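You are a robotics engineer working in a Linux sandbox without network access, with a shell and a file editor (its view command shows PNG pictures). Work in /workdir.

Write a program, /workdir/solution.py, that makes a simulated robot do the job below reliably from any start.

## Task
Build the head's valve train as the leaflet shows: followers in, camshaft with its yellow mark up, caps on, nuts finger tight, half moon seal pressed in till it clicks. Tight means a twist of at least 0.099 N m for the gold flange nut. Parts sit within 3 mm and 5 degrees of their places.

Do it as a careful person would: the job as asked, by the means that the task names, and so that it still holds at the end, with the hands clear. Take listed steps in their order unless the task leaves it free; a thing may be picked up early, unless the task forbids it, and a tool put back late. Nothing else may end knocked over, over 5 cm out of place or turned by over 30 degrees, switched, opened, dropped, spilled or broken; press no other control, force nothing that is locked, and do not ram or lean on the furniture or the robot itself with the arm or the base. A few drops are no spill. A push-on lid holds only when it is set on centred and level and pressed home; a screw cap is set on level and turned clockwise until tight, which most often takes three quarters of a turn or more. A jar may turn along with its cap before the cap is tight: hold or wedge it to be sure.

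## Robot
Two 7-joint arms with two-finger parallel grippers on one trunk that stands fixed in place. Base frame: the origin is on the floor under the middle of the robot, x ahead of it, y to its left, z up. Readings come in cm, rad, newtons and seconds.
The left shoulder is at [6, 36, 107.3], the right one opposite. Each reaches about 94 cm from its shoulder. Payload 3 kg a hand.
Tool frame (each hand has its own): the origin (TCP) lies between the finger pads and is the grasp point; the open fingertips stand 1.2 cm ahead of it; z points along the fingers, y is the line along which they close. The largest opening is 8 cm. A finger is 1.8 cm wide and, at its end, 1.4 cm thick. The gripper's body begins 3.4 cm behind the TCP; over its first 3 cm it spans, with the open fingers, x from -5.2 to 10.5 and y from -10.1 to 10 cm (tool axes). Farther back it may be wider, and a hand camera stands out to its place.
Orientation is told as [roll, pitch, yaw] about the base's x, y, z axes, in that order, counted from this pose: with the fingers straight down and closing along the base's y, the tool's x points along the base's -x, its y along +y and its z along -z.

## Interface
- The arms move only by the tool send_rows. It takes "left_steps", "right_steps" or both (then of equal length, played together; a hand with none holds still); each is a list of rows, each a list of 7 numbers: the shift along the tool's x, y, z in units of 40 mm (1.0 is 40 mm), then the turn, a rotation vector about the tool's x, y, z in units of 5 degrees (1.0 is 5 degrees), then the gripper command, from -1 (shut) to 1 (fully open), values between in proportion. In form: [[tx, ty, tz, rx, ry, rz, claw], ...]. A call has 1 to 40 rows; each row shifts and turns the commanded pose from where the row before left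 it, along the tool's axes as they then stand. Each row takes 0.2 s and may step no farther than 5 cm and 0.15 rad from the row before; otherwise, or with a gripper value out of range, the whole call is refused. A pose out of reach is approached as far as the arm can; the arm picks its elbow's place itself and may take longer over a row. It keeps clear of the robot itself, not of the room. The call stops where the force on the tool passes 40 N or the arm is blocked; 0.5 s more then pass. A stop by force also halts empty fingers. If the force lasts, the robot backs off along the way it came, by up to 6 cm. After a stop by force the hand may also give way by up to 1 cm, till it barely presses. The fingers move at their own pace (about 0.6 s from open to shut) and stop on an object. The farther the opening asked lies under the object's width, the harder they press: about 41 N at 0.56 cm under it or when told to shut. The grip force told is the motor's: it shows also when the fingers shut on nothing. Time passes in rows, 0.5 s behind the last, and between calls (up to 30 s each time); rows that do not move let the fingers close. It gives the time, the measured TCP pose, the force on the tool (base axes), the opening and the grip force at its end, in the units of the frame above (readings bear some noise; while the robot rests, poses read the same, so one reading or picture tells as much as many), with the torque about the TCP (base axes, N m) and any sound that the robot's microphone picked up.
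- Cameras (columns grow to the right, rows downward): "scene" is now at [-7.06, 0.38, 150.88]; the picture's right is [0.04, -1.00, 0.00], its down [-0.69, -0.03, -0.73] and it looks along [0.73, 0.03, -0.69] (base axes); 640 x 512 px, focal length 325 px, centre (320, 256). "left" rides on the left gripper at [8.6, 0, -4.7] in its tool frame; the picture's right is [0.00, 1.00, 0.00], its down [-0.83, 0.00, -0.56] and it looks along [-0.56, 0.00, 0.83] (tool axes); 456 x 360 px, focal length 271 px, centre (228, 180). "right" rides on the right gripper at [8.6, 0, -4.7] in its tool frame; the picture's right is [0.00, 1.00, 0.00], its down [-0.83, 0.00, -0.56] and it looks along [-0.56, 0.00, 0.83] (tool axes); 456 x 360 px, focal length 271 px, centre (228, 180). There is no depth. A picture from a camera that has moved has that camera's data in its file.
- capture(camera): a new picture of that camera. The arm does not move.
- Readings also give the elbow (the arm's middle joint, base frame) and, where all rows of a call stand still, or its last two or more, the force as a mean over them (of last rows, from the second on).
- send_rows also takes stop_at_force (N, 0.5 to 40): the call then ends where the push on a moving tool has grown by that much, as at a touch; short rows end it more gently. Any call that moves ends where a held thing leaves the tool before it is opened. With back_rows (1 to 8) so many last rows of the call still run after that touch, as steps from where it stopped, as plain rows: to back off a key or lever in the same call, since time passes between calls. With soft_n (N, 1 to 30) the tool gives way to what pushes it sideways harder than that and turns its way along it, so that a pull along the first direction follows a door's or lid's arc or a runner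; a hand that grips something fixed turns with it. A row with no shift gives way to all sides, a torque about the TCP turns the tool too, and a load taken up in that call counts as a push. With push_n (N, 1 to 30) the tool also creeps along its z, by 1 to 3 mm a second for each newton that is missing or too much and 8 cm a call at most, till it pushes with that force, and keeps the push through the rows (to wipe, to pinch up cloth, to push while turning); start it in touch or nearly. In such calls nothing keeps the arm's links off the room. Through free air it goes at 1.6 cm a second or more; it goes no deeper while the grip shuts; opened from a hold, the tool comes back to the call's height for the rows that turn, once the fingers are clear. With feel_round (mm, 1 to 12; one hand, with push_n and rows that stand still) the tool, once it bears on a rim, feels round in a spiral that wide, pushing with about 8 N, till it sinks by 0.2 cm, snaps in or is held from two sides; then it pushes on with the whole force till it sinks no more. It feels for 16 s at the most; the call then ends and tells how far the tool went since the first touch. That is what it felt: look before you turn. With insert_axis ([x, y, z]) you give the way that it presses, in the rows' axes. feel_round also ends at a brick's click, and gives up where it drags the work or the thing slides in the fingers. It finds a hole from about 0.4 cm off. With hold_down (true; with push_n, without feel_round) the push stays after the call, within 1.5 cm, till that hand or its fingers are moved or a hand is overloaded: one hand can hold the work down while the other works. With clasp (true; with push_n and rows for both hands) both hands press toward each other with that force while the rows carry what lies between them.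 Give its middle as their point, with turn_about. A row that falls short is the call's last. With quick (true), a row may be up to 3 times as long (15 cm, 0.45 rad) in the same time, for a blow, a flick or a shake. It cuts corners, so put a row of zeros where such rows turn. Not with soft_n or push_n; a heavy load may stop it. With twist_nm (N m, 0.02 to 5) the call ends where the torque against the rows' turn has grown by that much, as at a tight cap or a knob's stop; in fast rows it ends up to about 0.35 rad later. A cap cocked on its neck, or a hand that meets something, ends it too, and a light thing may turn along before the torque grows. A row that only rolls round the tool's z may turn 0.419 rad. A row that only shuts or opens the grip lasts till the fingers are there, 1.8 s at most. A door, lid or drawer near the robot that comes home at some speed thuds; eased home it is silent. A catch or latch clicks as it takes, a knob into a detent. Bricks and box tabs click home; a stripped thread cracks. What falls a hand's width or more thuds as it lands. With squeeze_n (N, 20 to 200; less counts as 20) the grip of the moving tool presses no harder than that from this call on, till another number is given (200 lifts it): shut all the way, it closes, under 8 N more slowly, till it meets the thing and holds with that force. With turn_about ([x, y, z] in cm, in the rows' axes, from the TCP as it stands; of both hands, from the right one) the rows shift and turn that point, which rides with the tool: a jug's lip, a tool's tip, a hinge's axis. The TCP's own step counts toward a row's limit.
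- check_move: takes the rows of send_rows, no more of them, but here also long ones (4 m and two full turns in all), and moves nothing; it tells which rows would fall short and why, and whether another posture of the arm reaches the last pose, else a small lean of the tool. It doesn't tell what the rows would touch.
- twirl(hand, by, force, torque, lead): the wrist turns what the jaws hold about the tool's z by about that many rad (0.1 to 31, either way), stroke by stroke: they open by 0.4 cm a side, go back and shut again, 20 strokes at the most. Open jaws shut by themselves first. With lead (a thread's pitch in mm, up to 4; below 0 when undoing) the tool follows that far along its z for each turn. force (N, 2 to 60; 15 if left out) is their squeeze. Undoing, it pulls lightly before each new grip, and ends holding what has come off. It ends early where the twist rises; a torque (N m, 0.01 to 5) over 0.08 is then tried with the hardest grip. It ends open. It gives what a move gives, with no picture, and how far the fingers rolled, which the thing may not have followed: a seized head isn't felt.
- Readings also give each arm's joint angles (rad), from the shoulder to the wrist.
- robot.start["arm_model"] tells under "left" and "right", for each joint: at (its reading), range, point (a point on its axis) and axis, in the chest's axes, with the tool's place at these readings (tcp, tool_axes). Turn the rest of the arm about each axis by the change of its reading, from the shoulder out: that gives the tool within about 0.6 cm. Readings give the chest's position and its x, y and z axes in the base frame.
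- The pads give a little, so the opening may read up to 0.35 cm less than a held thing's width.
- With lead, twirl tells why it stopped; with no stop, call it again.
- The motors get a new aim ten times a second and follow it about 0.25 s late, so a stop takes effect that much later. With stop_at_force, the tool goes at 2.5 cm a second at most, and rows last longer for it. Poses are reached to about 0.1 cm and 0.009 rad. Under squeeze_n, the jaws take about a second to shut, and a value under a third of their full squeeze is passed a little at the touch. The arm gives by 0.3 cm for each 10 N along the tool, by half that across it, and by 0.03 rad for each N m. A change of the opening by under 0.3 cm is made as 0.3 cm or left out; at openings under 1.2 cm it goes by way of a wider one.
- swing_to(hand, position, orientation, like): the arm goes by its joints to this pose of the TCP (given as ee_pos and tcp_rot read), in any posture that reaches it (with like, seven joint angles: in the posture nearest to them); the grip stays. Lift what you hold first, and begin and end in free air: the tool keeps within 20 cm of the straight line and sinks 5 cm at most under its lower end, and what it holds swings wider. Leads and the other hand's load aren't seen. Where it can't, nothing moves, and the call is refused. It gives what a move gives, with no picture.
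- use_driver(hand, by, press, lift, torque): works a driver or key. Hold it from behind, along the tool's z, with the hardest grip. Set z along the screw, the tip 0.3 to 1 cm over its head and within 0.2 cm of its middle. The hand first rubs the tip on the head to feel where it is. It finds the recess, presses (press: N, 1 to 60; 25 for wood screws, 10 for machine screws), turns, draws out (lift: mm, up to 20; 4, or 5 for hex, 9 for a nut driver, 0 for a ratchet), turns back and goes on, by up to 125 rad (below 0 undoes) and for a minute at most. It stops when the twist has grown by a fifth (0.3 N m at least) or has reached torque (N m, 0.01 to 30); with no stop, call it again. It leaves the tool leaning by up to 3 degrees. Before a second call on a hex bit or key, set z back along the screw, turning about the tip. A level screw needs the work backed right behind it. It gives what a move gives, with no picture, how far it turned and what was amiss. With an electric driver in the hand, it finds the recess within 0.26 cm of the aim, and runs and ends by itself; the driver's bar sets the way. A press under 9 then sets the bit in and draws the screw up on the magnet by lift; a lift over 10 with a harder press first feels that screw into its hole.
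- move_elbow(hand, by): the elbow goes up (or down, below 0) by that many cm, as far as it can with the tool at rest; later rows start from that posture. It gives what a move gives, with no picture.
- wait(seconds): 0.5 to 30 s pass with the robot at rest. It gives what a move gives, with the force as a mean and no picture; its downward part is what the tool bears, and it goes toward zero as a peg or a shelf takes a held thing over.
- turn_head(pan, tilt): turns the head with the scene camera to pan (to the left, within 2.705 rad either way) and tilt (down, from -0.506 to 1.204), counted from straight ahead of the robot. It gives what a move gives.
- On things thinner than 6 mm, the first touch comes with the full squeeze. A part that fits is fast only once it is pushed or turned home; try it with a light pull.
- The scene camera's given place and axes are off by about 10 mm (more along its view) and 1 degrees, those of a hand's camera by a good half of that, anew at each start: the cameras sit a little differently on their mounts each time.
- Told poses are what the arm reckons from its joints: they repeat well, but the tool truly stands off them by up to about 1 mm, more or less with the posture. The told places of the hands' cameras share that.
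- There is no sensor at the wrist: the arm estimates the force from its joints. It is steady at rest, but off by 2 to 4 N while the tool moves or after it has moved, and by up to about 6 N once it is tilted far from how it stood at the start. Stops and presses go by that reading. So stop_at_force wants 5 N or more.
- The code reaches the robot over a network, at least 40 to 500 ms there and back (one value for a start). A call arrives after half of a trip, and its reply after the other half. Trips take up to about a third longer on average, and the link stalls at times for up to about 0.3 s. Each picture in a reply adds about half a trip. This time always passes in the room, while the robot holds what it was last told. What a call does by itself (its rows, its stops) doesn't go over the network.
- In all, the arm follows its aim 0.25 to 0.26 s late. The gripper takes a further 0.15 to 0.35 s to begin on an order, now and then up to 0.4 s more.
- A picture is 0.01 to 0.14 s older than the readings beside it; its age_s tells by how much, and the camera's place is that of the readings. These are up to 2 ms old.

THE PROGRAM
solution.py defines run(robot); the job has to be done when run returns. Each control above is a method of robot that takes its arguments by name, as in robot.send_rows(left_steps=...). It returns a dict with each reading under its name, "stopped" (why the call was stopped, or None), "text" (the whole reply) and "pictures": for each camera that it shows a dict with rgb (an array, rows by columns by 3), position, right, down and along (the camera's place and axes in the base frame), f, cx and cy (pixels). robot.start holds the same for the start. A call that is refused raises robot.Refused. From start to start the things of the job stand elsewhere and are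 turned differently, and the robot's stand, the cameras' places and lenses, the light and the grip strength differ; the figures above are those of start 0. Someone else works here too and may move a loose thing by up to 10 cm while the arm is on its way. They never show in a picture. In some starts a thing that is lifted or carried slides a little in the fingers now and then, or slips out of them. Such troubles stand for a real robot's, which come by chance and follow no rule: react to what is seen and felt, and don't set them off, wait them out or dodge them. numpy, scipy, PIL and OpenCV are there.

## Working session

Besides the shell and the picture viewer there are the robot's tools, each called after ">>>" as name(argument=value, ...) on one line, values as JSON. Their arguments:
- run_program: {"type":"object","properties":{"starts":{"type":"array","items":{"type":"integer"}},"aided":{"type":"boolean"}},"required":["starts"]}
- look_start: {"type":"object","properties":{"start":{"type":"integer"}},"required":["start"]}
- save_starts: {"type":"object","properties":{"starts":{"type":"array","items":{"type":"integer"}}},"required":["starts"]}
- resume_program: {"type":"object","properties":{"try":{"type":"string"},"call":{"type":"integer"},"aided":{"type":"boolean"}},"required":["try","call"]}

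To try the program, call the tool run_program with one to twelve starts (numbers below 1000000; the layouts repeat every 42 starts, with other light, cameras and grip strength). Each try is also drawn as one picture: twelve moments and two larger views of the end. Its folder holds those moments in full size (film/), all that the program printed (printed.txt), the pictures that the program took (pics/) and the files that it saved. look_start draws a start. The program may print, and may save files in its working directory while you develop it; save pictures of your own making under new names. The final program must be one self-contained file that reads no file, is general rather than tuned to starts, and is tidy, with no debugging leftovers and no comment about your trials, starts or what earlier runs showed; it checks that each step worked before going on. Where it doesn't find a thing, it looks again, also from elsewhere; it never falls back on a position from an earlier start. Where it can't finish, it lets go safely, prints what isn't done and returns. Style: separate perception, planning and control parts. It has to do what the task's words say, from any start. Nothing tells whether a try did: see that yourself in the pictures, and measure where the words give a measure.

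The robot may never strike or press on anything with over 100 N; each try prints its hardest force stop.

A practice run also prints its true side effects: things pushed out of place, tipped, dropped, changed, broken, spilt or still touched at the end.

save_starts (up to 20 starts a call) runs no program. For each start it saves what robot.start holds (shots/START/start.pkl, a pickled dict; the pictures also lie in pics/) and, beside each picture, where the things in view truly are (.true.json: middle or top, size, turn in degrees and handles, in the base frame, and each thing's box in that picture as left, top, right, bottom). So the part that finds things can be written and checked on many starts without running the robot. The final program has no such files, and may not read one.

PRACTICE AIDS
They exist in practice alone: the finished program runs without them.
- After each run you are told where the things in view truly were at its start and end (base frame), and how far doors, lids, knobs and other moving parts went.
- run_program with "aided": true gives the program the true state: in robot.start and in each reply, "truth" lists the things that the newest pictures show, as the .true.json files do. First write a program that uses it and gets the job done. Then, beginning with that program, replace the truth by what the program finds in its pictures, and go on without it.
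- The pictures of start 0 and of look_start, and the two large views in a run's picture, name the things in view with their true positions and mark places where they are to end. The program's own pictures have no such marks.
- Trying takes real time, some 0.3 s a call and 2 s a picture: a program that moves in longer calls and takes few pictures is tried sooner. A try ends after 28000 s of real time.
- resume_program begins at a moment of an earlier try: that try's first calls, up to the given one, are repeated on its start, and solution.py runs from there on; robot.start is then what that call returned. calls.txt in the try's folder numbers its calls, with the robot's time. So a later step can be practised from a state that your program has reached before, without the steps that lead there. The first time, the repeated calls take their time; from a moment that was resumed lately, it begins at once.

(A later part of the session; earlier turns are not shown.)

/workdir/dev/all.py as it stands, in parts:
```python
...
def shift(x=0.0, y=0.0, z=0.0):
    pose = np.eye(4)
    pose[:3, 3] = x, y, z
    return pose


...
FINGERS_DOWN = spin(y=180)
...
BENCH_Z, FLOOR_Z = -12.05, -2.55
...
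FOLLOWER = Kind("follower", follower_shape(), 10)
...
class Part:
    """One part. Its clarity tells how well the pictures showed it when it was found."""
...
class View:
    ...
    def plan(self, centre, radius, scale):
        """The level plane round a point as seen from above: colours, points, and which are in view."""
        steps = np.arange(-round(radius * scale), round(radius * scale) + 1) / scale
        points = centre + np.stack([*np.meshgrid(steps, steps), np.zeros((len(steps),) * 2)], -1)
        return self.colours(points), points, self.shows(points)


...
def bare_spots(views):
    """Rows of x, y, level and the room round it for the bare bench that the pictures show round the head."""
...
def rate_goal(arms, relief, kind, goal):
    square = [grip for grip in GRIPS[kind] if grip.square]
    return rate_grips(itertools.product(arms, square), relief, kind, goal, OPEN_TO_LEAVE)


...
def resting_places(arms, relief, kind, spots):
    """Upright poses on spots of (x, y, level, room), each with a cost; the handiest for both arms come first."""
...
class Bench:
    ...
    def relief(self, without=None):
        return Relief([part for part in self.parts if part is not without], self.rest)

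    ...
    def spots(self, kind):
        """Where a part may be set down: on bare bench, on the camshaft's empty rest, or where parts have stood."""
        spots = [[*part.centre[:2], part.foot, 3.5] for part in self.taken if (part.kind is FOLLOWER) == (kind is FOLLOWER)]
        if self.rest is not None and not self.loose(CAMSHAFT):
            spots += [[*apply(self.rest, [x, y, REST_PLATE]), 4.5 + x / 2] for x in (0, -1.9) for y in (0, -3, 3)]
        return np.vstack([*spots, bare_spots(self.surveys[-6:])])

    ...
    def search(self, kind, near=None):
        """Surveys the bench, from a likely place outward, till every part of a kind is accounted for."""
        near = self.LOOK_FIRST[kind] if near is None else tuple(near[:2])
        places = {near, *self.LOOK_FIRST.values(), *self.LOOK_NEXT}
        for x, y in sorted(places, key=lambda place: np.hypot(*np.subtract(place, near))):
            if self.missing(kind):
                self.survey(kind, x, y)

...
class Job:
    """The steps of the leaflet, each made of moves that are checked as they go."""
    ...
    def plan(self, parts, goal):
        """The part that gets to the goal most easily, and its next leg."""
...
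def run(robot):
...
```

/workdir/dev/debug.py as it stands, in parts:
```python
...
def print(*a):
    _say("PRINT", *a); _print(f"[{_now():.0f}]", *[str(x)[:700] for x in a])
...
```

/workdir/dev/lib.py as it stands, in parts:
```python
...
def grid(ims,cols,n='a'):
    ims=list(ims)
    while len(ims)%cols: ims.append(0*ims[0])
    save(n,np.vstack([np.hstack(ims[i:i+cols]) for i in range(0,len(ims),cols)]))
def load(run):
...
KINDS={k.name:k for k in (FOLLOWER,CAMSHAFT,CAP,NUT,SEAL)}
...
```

```bash
cd /workdir; for s in 3 6 20; do echo == $s; grep -n "held thing left" -B4 runs/028_start$s/log.txt | grep "insert\|set_down\|held thing\|look" | cut -c1-175; done; echo == 26; grep "< plan" runs/028_start26/log.txt | cut -c1-190 | sed -n 3,12p
```

```text
== 3
93-[  138.2]    look 19 right (-14.11 20.81 -7.82 | 17.2 -15.0 0.0) true follower head [-14.09  20.8   -9.78] tool [ 0.49 -0.02  1.9 ] yaw -92.0 tilt 0
95-[  140.2]    > insert hold(0.83 0.00 3.01 | 180.0 -15.0 180.0) (-0.00 -12.30 -3.20 | 90.0 0.0 0.0)
96:[  142.9]      #59 right 26 {} (-11.27 13.98 7.74 | 32.2 -15.2 0.1) gap 0.0 F [1.0, 3.2, 2.9] | row 11 (right hand): the held thing left the tool; the commanded pose is now
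== 6
311-[  557.9]    look 51 left (4.18 21.24 -7.85 | -62.6 -19.0 -0.1) true follower head [ 4.17 21.08 -9.84] tool [ 0.52 -0.08  1.93] yaw -85.0 tilt 0
313-[  560.0]    > insert hold(1.00 0.00 2.98 | 180.0 -19.0 180.0) (-0.00 12.30 -3.20 | -90.0 0.0 0.0)
314:[  562.9]      #219 left 19 {} (1.21 14.87 6.28 | -82.2 -18.9 0.2) gap 1.33 F [1.7, 1.3, 0.6] | row 11 (left hand): the held thing left the tool; the commanded pose is now
== 20
123-[  211.8]    look 24 right (-7.65 20.74 -7.95 | 77.1 8.0 0.1) true follower head [-7.68 20.76 -9.8 ] tool [-0.27  0.03  1.83] yaw -92.0 tilt 0
125-[  213.8]    > insert hold(-0.45 0.00 3.00 | 180.0 8.0 180.0) (-0.00 -6.90 -3.20 | 90.0 0.0 0.0)
126:[  215.3]      #83 right 24 {} (-7.65 20.82 1.88 | 77.1 7.8 -0.1) gap 0.03 F [-0.3, 0.5, -2.3] | row 5 (right hand): the held thing left the tool; the commanded pose is no
181-[  299.2]    look 32 left (-1.32 26.71 -7.87 | -122.8 14.6 0.0) true follower head [-1.36 26.68 -9.75] tool [-0.52 -0.02  1.81] yaw -92.0 tilt 0
183-[  301.2]    > set_down hold(-0.80 0.00 2.97 | 180.0 15.0 180.0) (-7.37 26.93 -11.01 | -70.0 0.0 0.0)
184:[  303.1]      #118 left 30 {} (-1.37 26.71 4.52 | -122.9 14.6 0.0) gap 0.0 F [-0.4, -1.5, -0.7] | row 6 (left hand): the held thing left the tool; the commanded pose is n
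259-[  422.3]    look 44 left (-1.61 20.58 -7.89 | -62.8 -11.0 0.1) true follower head [-1.57 20.48 -9.75] tool [ 0.25 -0.01  1.85] yaw -92.0 tilt 0
261-[  424.4]    > set_down hold(0.59 0.00 3.03 | 180.0 -11.0 180.0) (-7.47 26.93 -11.00 | 50.0 0.0 0.0)
262:[  433.2]      #171 left 41 {} (-7.39 26.96 -5.67 | 49.6 -10.9 0.1) gap 0.0 F [-0.6, -0.9, -0.6] | row 40 (left hand): the held thing left the tool; the commanded pose is 
314-[  523.7]    look 52 left (4.61 26.44 -8.13 | -132.9 23.7 9.1) true follower head [ 4.74 26.37 -9.75] tool [-0.62 -0.1   1.5 ] yaw -92.0 tilt 2
316-[  525.9]    > set_down hold(-1.12 -0.40 2.59 | 176.0 23.7 170.2) (-7.47 26.93 -11.00 | -70.0 0.0 0.0)
317:[  532.5]      #207 left 29 {} (-7.47 26.88 -5.93 | -69.9 24.0 8.8) gap 0.0 F [-0.9, -1.8, 0.1] | row 29 (left hand): the held thing left the tool; the commanded pose is n
339-[  562.0]    look 56 right (-7.34 26.97 -8.03 | 77.0 -5.1 -0.1) true follower head [-7.38 26.96 -9.8 ] tool [0.18 0.04 1.76] yaw -31.0 tilt 0
341-[  564.0]    > insert hold(0.33 0.00 2.94 | 180.0 -5.0 180.0) (-0.00 6.90 -3.20 | 90.0 0.0 0.0)
342:[  566.8]      #221 right 23 {} (-6.94 25.68 7.52 | 77.7 -5.1 0.1) gap 0.0 F [-0.4, -1.9, -1.7] | row 10 (right hand): the held thing left the tool; the commanded pose is 
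== 26
[  178.7]    < plan [follower(-13.08 27.24 -10.83 | 7.1 0.0 0.0), Leg[left take(-13.08 27.24 -7.93 | -52.9 -0.0 0.0) leave(-13.35 21.09 -8.10 | -60.0 -0.0 0.0) last=False w=3.0 cost=20.00]] 
[  193.7]    < plan [follower(-13.09 27.37 -11.00 | 7.1 0.0 0.0), Leg[left take(-13.09 27.37 -8.10 | -42.9 -0.0 0.0) leave(-13.35 21.09 -8.10 | -60.0 -0.0 0.0) last=False w=3.0 cost=20.02]] 
[  214.3]    < plan [follower(-13.36 21.09 -10.98 | -59.8 0.1 -0.0), Leg[left take(-13.35 21.08 -8.08 | -59.8 0.1 -0.0) leave(-13.09 27.37 -8.10 | -50.0 -0.0 0.0) last=False w=3.0 cost=20.01
[  224.9]    < plan [follower(-13.37 21.10 -11.02 | -52.6 0.1 0.0), Leg[left take(-13.36 21.10 -8.12 | -62.6 0.1 -0.0) leave(-13.09 27.37 -8.10 | -50.0 -0.0 0.0) last=False w=3.0 cost=20.01]
[  244.2]    < plan [follower(-13.06 27.38 -11.01 | -50.2 -0.2 0.0), Leg[left take(-13.06 27.38 -8.11 | -50.2 -0.2 0.0) leave(-13.36 21.10 -8.12 | -60.0 -0.0 0.0) last=False w=3.0 cost=20.01
[  256.1]    < plan [follower(-13.09 27.40 -10.96 | -50.2 -0.2 0.0), Leg[left take(-13.10 27.40 -8.06 | -50.2 -0.2 0.0) leave(-13.36 21.10 -8.12 | -60.0 -0.0 0.0) last=False w=3.0 cost=20.01
[  275.5]    < plan [follower(-13.32 21.14 -10.97 | -59.8 0.0 0.0), Leg[left take(-13.32 21.14 -8.07 | -59.8 0.0 0.0) leave(-13.09 27.37 -8.10 | -50.0 -0.0 0.0) last=False w=3.0 cost=20.01]]
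[  286.4]    < plan [follower(-13.32 21.15 -10.99 | -59.8 0.0 0.0), Leg[left take(-13.32 21.15 -8.09 | -59.8 0.0 0.0) leave(-13.09 27.37 -8.10 | -50.0 -0.0 0.0) last=False w=3.0 cost=20.01]]
[  306.0]    < plan [follower(-7.13 27.08 -10.79 | 7.1 0.0 0.0), Leg[left take(-7.13 27.08 -7.89 | -72.9 -0.0 0.0) leave(-13.36 21.10 -8.12 | -60.0 -0.0 0.0) last=False w=3.0 cost=20.04]] cp
[  322.8]    < plan [follower(-7.10 27.23 -11.00 | 7.1 0.0 0.0), Leg[left take(-7.10 27.23 -8.10 | -72.9 -0.0 0.0) leave(-13.36 21.10 -8.12 | -60.0 -0.0 0.0) last=False w=3.0 cost=20.04]] cp
```

```bash
cd /workdir; cat > dev/slides.py <<'E'
import re,glob,sys,numpy as np
np.set_printoptions(precision=2,suppress=True)
tot={}
for f in sorted(sum([glob.glob(f'/workdir/runs/{r}*/log.txt') for r in sys.argv[1:]],[])):
    L=open(f).read().split('\n'); out=[]; n=0
    def tru(l):
        m=re.search(r'true (\w+) head \[(.*?)\] tool \[(.*?)\] yaw (\S+) tilt (\S+)',l)
        return m and (m[1],np.array(m[3].split(),float),float(m[5]))
    for i,l in enumerate(L):
        if '< grasp' in l and 'look' in L[i+1]:
            a=tru(L[i+1]); t0=float(l[1:8]); kind=a[0] if a else '?'; n+=1; tot.setdefault(kind,[0,0,0])[0]+=1
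            for k in range(i+2,min(i+9,len(L))):
                if 'held thing left' in L[k]: out.append(f"OUT {kind} t+{float(L[k][1:8])-t0:.1f} z{a[1][2] if a else 0:.2f} x{a[1][0] if a else 0:.2f}"); tot[kind][1]+=1; break
                if ' look ' in L[k]:
                    b=tru(L[k])
                    if a and b and a[0]==b[0] and (np.linalg.norm(a[1]-b[1])>0.22): out.append(f"slide {kind} {b[1]-a[1]} tilt{b[2]:.0f}"); tot[kind][2]+=1
                    break
    print(f.split('/')[-2],n,'; '.join(out))
print(tot)
E
python dev/slides.py 025 026 027 028
```

```text
025_start0 6 
025_start14 7 
025_start16 0 
025_start5 10 OUT ? t+4.1 z0.00 x0.00; OUT ? t+1.8 z0.00 x0.00
026_start0 19 
026_start14 8 
026_start16 16 slide follower [ 0.19 -0.12  0.06] tilt1; slide follower [-0.25 -0.03 -0.03] tilt0; slide camshaft [ 0.01 -0.06  0.41] tilt6; slide cap [0.14 0.17 0.12] tilt0
026_start5 18 OUT follower t+4.3 z1.66 x0.34
027_start0 20 
027_start14 9 
027_start3 21 slide camshaft [ 0.1  -0.04  0.39] tilt6
028_start1 22 
028_start14 22 
028_start16 7 slide follower [-0.22  0.2   0.  ] tilt0; slide camshaft [0.16 0.02 0.69] tilt9
028_start20 14 OUT follower t+3.5 z1.83 x-0.27; OUT follower t+3.9 z1.81 x-0.52; OUT follower t+10.9 z1.85 x0.25; OUT follower t+8.8 z1.50 x-0.62; OUT follower t+4.8 z1.76 x0.18
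028_start21 19 slide follower [ 0.18 -0.12 -0.05] tilt0
028_start26 9 slide follower [0.17 0.01 0.35] tilt1
028_start3 9 OUT follower t+4.7 z1.90 x0.49
028_start5 22 slide nut [-0.14 -0.1   0.2 ] tilt1
028_start6 14 OUT follower t+5.0 z1.93 x0.52; slide camshaft [-0.02 -0.05 -0.35] tilt16
028_start7 20 
{'?': [26, 2, 0], 'follower': [144, 8, 5], 'camshaft': [23, 0, 4], 'cap': [48, 0, 1], 'nut': [46, 0, 1], 'seal': [5, 0, 0]}
```

```bash
cd /workdir; cat >> dev/lib.py <<'E'
def restore(run,snap):
    L=load(run); S=L['snaps'][snap]; s=int(run.split('start')[1])%42
    class R: start=pickle.load(open(f'/workdir/shots/{s}/start.pkl','rb'))
    job=Job(R()); b=job.bench; un=lambda l:[Part(KINDS[n],p,cradled=c,fitted=f) for n,p,c,f in l]
    b.parts,b.taken,b.rest=un(S['parts']),un(S['taken']),S['rest']; b.surveys=[L['V'][i] for i in S['surveys'] if i is not None]
    for a,d in zip(job.arms,S['arms']): a.__dict__.update(d)
    return job,L
def _t(T):
    e=Rotation.from_matrix((T@FINGERS_DOWN)[:3,:3]).as_euler("ZYX",degrees=True); return f"({T[0,3]:.1f} {T[1,3]:.1f} {T[2,3]:.1f}|{e[0]:.0f} {e[1]:.0f} {e[2]:.0f})"
def spotmap(V):
    s=bare_spots(V); im=np.zeros((361,361,3))
    for v in V:
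        c,p,sh=v.plan(np.array([0,0,BENCH_Z]),45,4); im[sh]=c[sh]
    im=255*(im/255)**.7
    k=np.round((s[:,:2]+45)*4).astype(int); im[k[:,1],k[:,0]]=im[k[:,1],k[:,0]]*.5+[0,120,0]; return im
E
cat > /tmp/t.py <<'E'
exec(open('/workdir/dev/lib.py').read())
job,L=restore('028_start26',1); b=job.bench
goal=shift(0,-6.9,-3.2); rel=b.relief()
lv=rate_goal(job.arms,rel,FOLLOWER,goal)
for (a,g),(c,t) in lv.items(): print(a.side,round(c,2),_t(t))
sp=b.spots(FOLLOWER); print(len(sp)); pl=resting_places(job.arms,rel,FOLLOWER,sp); print([(p[:2,3].round(0).tolist()) for p,c in pl])
ims=[spotmap(b.surveys)]
for s in (1,21,7): ims.append(spotmap(restore(f'028_start{s}',1)[0].bench.surveys))
grid(ims,4)
E
python /tmp/t.py
```

```text
right 0.38 (0.0 -6.9 -0.3|80 -0 0)
right 1.0 (0.0 -6.9 -0.2|-80 -5 0)
right 0.55 (0.0 -6.9 -0.2|100 5 -0)
right 0.86 (0.0 -6.9 -0.2|90 8 0)
920
[[-13.0, 21.0], [8.0, -19.0], [8.0, -27.0], [10.0, -26.0]]
```

View /workdir/view/a.png

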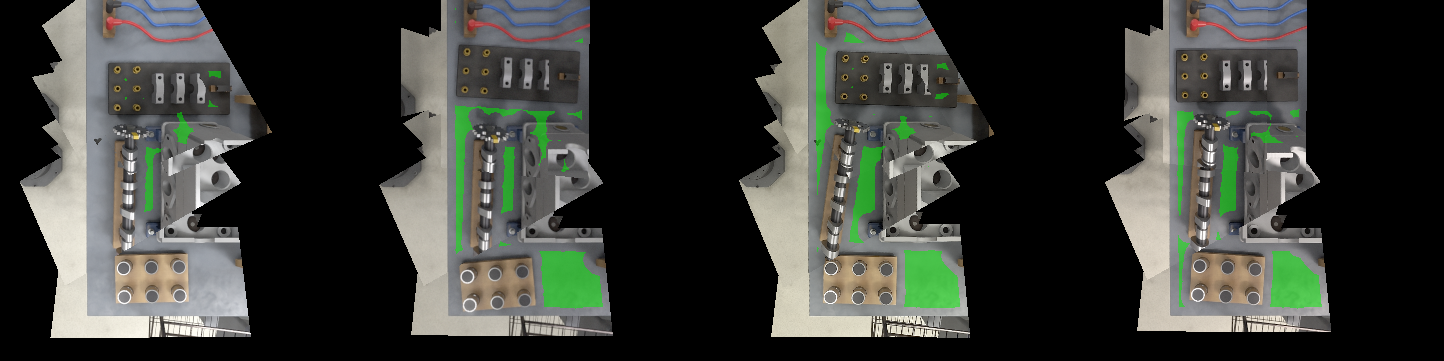

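```bash
cd /workdir; wc -l dev/src/*.py; cat dev/src/a_geometry.py dev/src/b_things.py
```

```text
  154 dev/src/a_geometry.py
  147 dev/src/b_things.py
  121 dev/src/c_perception.py
  245 dev/src/d_finding.py
  336 dev/src/e_planning.py
  122 dev/src/f_control.py
  466 dev/src/g_job.py
 1591 total
"""Builds the valve train of a cylinder head with two arms.

The order is the leaflet's: followers, camshaft, caps, nuts, half moon seal.
Lengths are in cm, angles in degrees and forces in N; a pose is a 4 x 4 matrix.

The file has five parts: geometry, perception, planning, control and the job.
"""
import itertools
from contextlib import suppress
from dataclasses import dataclass, replace

import cv2
import numpy as np
from scipy.ndimage import gaussian_filter1d, map_coordinates
from scipy.optimize import least_squares
from scipy.spatial.transform import Rotation


class Trouble(Exception):
    """A step did not work out; the caller may try it again."""


# ============================================================================
# Geometry: poses, and the shapes of the head, the parts and the hand
# ============================================================================

def shift(x=0.0, y=0.0, z=0.0):
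    pose = np.eye(4)
    pose[:3, 3] = x, y, z
    return pose


def spin(x=0.0, y=0.0, z=0.0):
    """The pose turned by a rotation vector."""
    pose = np.eye(4)
    pose[:3, :3] = Rotation.from_rotvec([x, y, z], degrees=True).as_matrix()
    return pose


def inverse(pose):
    return np.linalg.inv(pose)


def apply(pose, points):
    return np.asarray(points, float) @ pose[:3, :3].T + pose[:3, 3]


def wrap(angle):
    return (angle + 180) % 360 - 180


def yaw_of(pose):
    return np.degrees(np.arctan2(pose[1, 0], pose[0, 0]))


def angle_between(a, b):
    return np.degrees(np.arccos(np.clip(a @ b / np.linalg.norm(a) / np.linalg.norm(b), -1, 1)))


def sin(angle):
    return np.sin(np.radians(angle))


def cos(angle):
    return np.cos(np.radians(angle))


FINGERS_DOWN = spin(y=180)


def tool_pose(position, yaw=0.0, pitch=0.0, roll=0.0):
    """A positive pitch leans the wrist away from the camera's side."""
    return shift(*position) @ spin(z=yaw) @ spin(y=pitch) @ spin(x=roll) @ FINGERS_DOWN


def arc(radius, start=0, end=360, count=24):
    angles = np.linspace(start, end, count, endpoint=end - start < 360)
    return radius * np.c_[cos(angles), sin(angles)]


class Prism:
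    """An anticlockwise outline drawn out from low to high along the last of its axes."""

    GRAIN = 0.04

    def __init__(self, outline, low, high, axes="xyz"):
        self.outline, self.low, self.high = np.array(outline, float), low, high
        self.axes = np.eye(3)[["xyz".index(axis) for axis in axes]]
        self.corner = self.outline.min(0) - 2 * self.GRAIN
        cells = np.round((self.outline - self.corner) / self.GRAIN).astype(np.int32)
        mask = cv2.fillPoly(np.zeros(cells.max(0)[::-1] + 3, np.uint8), [cells], 1)
        self.mask = cv2.erode(mask, np.ones((3, 3), np.uint8)).T > 0

    @property
    def corners(self):
        return np.array([[*corner, level] for corner in self.outline for level in (self.low, self.high)]) @ self.axes

    def contains(self, points):
        local = points @ self.axes.T
        cells = np.round((local[..., :2] - self.corner) / self.GRAIN).astype(int)
        cells = np.clip(cells, 0, np.array(self.mask.shape) - 1)
        between = (local[..., 2] > self.low + self.GRAIN) & (local[..., 2] < self.high - self.GRAIN)
        return between & self.mask[cells[..., 0], cells[..., 1]]

    def edges(self, spacing):
        """Rows of point, tangent, normal (only where the surface is round) and dark side."""
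        rows, none = [], np.zeros(3)
        sides = np.roll(self.outline, -1, 0) - self.outline
        normals = sides[:, ::-1] * [1, -1] / np.linalg.norm(sides, axis=1)[:, None]
        for corner, side, normal, before in zip(self.outline, sides, normals, np.roll(normals, 1, 0)):
            for share, level in itertools.product(shares(np.linalg.norm(side), spacing), (self.low, self.high)):
                rows.append([[*corner + share * side, level], [-normal[1], normal[0], 0], none, none])
            rounded = [*(normal + before) / 2, 0] if angle_between(normal, before) < 25 else none
            for share in shares(self.high - self.low, spacing):
                rows.append([[*corner, self.low + share * (self.high - self.low)], [0, 0, 1], rounded, none])
        return np.array(rows, float) @ self.axes


def shares(length, spacing):
    count = max(1, round(length / spacing))
    return (np.arange(count) + 0.5) / count


def dark_disc(centre, radius, count=24):
    """Edge rows of a hole or a dark face that looks along z."""
    outward = np.c_[arc(1, count=count), np.zeros(count)]
    return np.stack([centre + radius * outward, np.cross([0, 0, 1], outward), 0 * outward, -outward], 1)


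class Shape:
    """A part as the cameras see it: the edges of some prisms, and its dark discs."""

    def __init__(self, prisms, discs=(), spacing=0.25):
        self.prisms = prisms
        self.rows = np.concatenate([prism.edges(spacing) for prism in prisms] + list(discs))
        self.centre = (self.points.min(0) + self.points.max(0)) / 2

    @property
    def points(self):
        return self.rows[:, 0]

    @property
    def height(self):
        return max(prism.corners[:, 2].max() for prism in self.prisms)

    def seen_from(self, eye):
        """The edge rows that show from a point of the part's own frame."""
        sight = eye - self.points
        sight /= np.linalg.norm(sight, axis=1)[:, None]
        shows = np.abs(np.sum(self.rows[:, 2] * sight, 1)) < sin(7.5)
        shows &= np.abs(np.sum(self.rows[:, 1] * sight, 1)) < cos(20)
        rays = self.points[shows, None] + np.geomspace(0.1, 6, 24)[:, None] * sight[shows, None]
        hidden = np.any([prism.contains(rays).any(1) for prism in self.prisms], 0)
        return self.rows[shows][~hidden]


# The head's frame lies on the camshaft's axis at the middle bearing, with z up,
# y toward the seal's end and x across, away from the robot.
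BORES = (-12.3, -6.9, -2.7, 2.7, 6.9, 12.3)
BEARINGS = (0.0, 9.6, -9.6)
STUD_X, STUD_TOP = 2.4, 3.1
NOTCH_Y = 15.2
BENCH_Z, FLOOR_Z = -12.05, -2.55
BOLT_HOLES = np.array([[x, y, -2.25] for x in (-4.2, 4.2) for y in (-13.7, -4.8, 4.8, 13.7)])
BOLT_HOLE_RADIUS = 0.46

# Obstacles are blocks of (middle x, middle y, half x, half y, top) in their owner's frame.
HEAD_BLOCKS = (
    [(0, 0, 6.2, 15.4, FLOOR_Z), (0, 0, 7.4, 14, FLOOR_Z)]
    + [(x, y, 1.05, 1.05, z) for x, y, z in BOLT_HOLES]
    + [(side * 5.85, 0, 0.35, 15.4, 0) for side in (-1, 1)]
    + [(0, side * NOTCH_Y, 6.2, 0.3, 0) for side in (-1, 1)]
    + [(0, side * 11.3, 9.3, 2.0, BENCH_Z + 2.5) for side in (-1, 1)]
    + [(0, y, 3.35, 0.8, 0) for y in BEARINGS]
    + [(x, y, 0.4, 0.4, STUD_TOP) for x in (-STUD_X, STUD_X) for y in BEARINGS])
LEAFLET_BLOCKS = [(22.7 + step, 0, 10, 22.8, 1.6 * step - 2.9) for step in range(18)]
RACK_POSE, RACK_BLOCKS = shift(-4.4, 36.8) @ spin(z=8), [(37, 16.5, 38, 17.5, 16.5)]
IGNITION_BLOCKS = [(0, -73, 25, 20, 5), (35, -65, 20, 20, 18)]
FIXED_BLOCKS = HEAD_BLOCKS + LEAFLET_BLOCKS + IGNITION_BLOCKS
REST_PLATE = -3.3
REST_BLOCKS = [(0, 0, 3.6, 13.5, REST_PLATE), (0, 9.6, 2.6, 1, 0), (0, -9.6, 2.6, 1, 0)]

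SPROCKET_Y, MARK_RADIUS = -16.45, 3.1


@dataclass(eq=False)
class Kind:
    """A sort of part. Its frame has the axes of the head's when it is built in.

    It looks the same after a turn by symmetry about its z.
    """

    name: str
    shape: Shape
    symmetry: int


def follower_shape():
    return Shape([Prism(arc(1.48), 0, 2.55)], [dark_disc([0, 0, 2.6], 1.215, 48)])


def camshaft_shape():
    stretches = [(1.1, SPROCKET_Y, 14.0), (3.1, SPROCKET_Y - 0.35, SPROCKET_Y + 0.35)]
    stretches += [(1.2, y - 0.9, y + 0.9) for y in BEARINGS]
    stretches += [(1.6, y - 0.7, y + 0.7) for y in BORES]
    stretches += [(1.55, y - 0.15, y + 0.15) for y in (-8.45, -10.75)]
    return Shape([Prism(arc(radius), low, high, "zxy") for radius, low, high in stretches], spacing=0.4)


def cap_shape():
    back = [(3.35, 0), (3.35, 1.9), (1.7, 2), (0.8, 2.12), (-0.8, 2.12), (-1.7, 2), (-3.35, 1.9), (-3.35, 0)]
    body = Prism(np.vstack([back, arc(1.2, 180, 0, 12)]), -0.8, 0.8, "xzy")
    return Shape([body], [dark_disc([x, 0, 2], 0.42) for x in (-STUD_X, STUD_X)])


def nut_shape():
    prisms = [Prism(arc(0.75, count=6), 0.15, 1.05), Prism(arc(0.78), 0, 0.15)]
    return Shape(prisms, [dark_disc([0, 0, z], 0.38) for z in (0, 1.1)], spacing=0.12)


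def seal_shape(cradled=False):
    layers = [(1.67, -0.66, -0.35), (1.4, -0.55, 0.55), (1.67, 0.35, 0.66)]
    prisms = [Prism(arc(radius, 180, 360, 13), low, high, "xzy") for radius, low, high in layers]
    if cradled:
        block = [(-2.42, -0.84), (-2.42, -1.75), (2.42, -1.75), (2.42, -0.84)]
        prisms.append(Prism(np.vstack([block, arc(1.67, 330, 210, 9)]), -0.7, 0.7, "xzy"))
    shape = Shape(prisms, spacing=0.15)
    flush = np.all(np.abs(shape.points) < [1.38, 0.6, 0.01], 1) | (np.abs(np.abs(shape.points[:, 1]) - 0.55) < 1e-6)
    shape.rows = shape.rows[~flush]
    return shape


FOLLOWER = Kind("follower", follower_shape(), 10)
CAMSHAFT = Kind("camshaft", camshaft_shape(), 360)
CAP = Kind("cap", cap_shape(), 180)
NUT = Kind("nut", nut_shape(), 60)
SEAL = Kind("seal", seal_shape(), 180)
CRADLED_SEAL = seal_shape(cradled=True)


@dataclass(eq=False)
class Part:
    """One part. Its clarity tells how well the pictures showed it when it was found."""

    kind: Kind
    pose: np.ndarray
    cradled: bool = False
    fitted: bool = False
    clarity: float = 0.0

    @property
    def shape(self):
        return CRADLED_SEAL if self.cradled else self.kind.shape

    @property
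    def centre(self):
        return apply(self.pose, self.shape.centre)

    @property
    def foot(self):
        return apply(self.pose, self.shape.points)[:, 2].min()

    @property
    def upright(self):
        return self.pose[2, 2] > cos(12)

    def at(self, pose):
        return replace(self, pose=pose)

    def resting(self, x, y, level, yaw=0.0):
        """The part turned by a yaw and set on a level surface with its middle over x, y."""
        turned = self.at(spin(z=yaw) @ self.pose)
        return self.at(shift(x - turned.centre[0], y - turned.centre[1], level - turned.foot) @ turned.pose)


def box_points(x, y, z, spacing=0.9):
    """Points on the faces of a box that is given by its three spans."""
    ticks = [np.linspace(low, high, int(np.ceil(abs(high - low) / spacing)) + 1) for low, high in (x, y, z)]
    points = np.stack(np.meshgrid(*ticks), -1).reshape(-1, 3)
    return points[np.any((points == [x[0], y[0], z[0]]) | (points == [x[1], y[1], z[1]]), 1)]


# The hand in its tool frame: body, rear tab, camera and wrist.
CAMERA_MOUNT = shift(8.6, 0, -4.7) @ spin(y=-34.17) @ spin(z=90)
HAND_BODY = np.vstack([
    box_points((-1.95, 1.95), (-10.1, 10.1), (-7, -3.4), 1.0),
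    box_points((-3.1, 3.1), (-10.1, 10.1), (-11, -7), 2.1),
    box_points((-5.2, -3.1), (-1.8, 1.8), (-7, -4.5)),
    box_points((2, 9.5), (-1.8, 1.8), (-6, -4.7)),
    box_points((9.5, 10.8), (-1.8, 1.8), (-8, -6)),
    box_points((-4.8, 4.8), (-9.5, 9.5), (-15, -11), 2.4),
    box_points((-4.8, 4.8), (-4.8, 4.8), (-28, -15), 2.4)])
WRIST_BACK, WRIST_OFFSET = 20.7, 8.8
WRIST_JOINT = box_points((-6, 6), (-6, 6), (-6, 6), 3)


def finger_points(opening):
    finger = np.vstack([box_points((-0.9, 0.9), (0, 1.4), (-0.6, 1.2)),
                        box_points((-1.1, 1.1), (0, 2.0), (-1.8, -0.9)),
                        box_points((-1.1, 1.1), (0, 2.7), (-3.4, -2.2))]) + [0, opening / 2, 0]
    return np.vstack([finger, finger * [1, -1, 1]])
```

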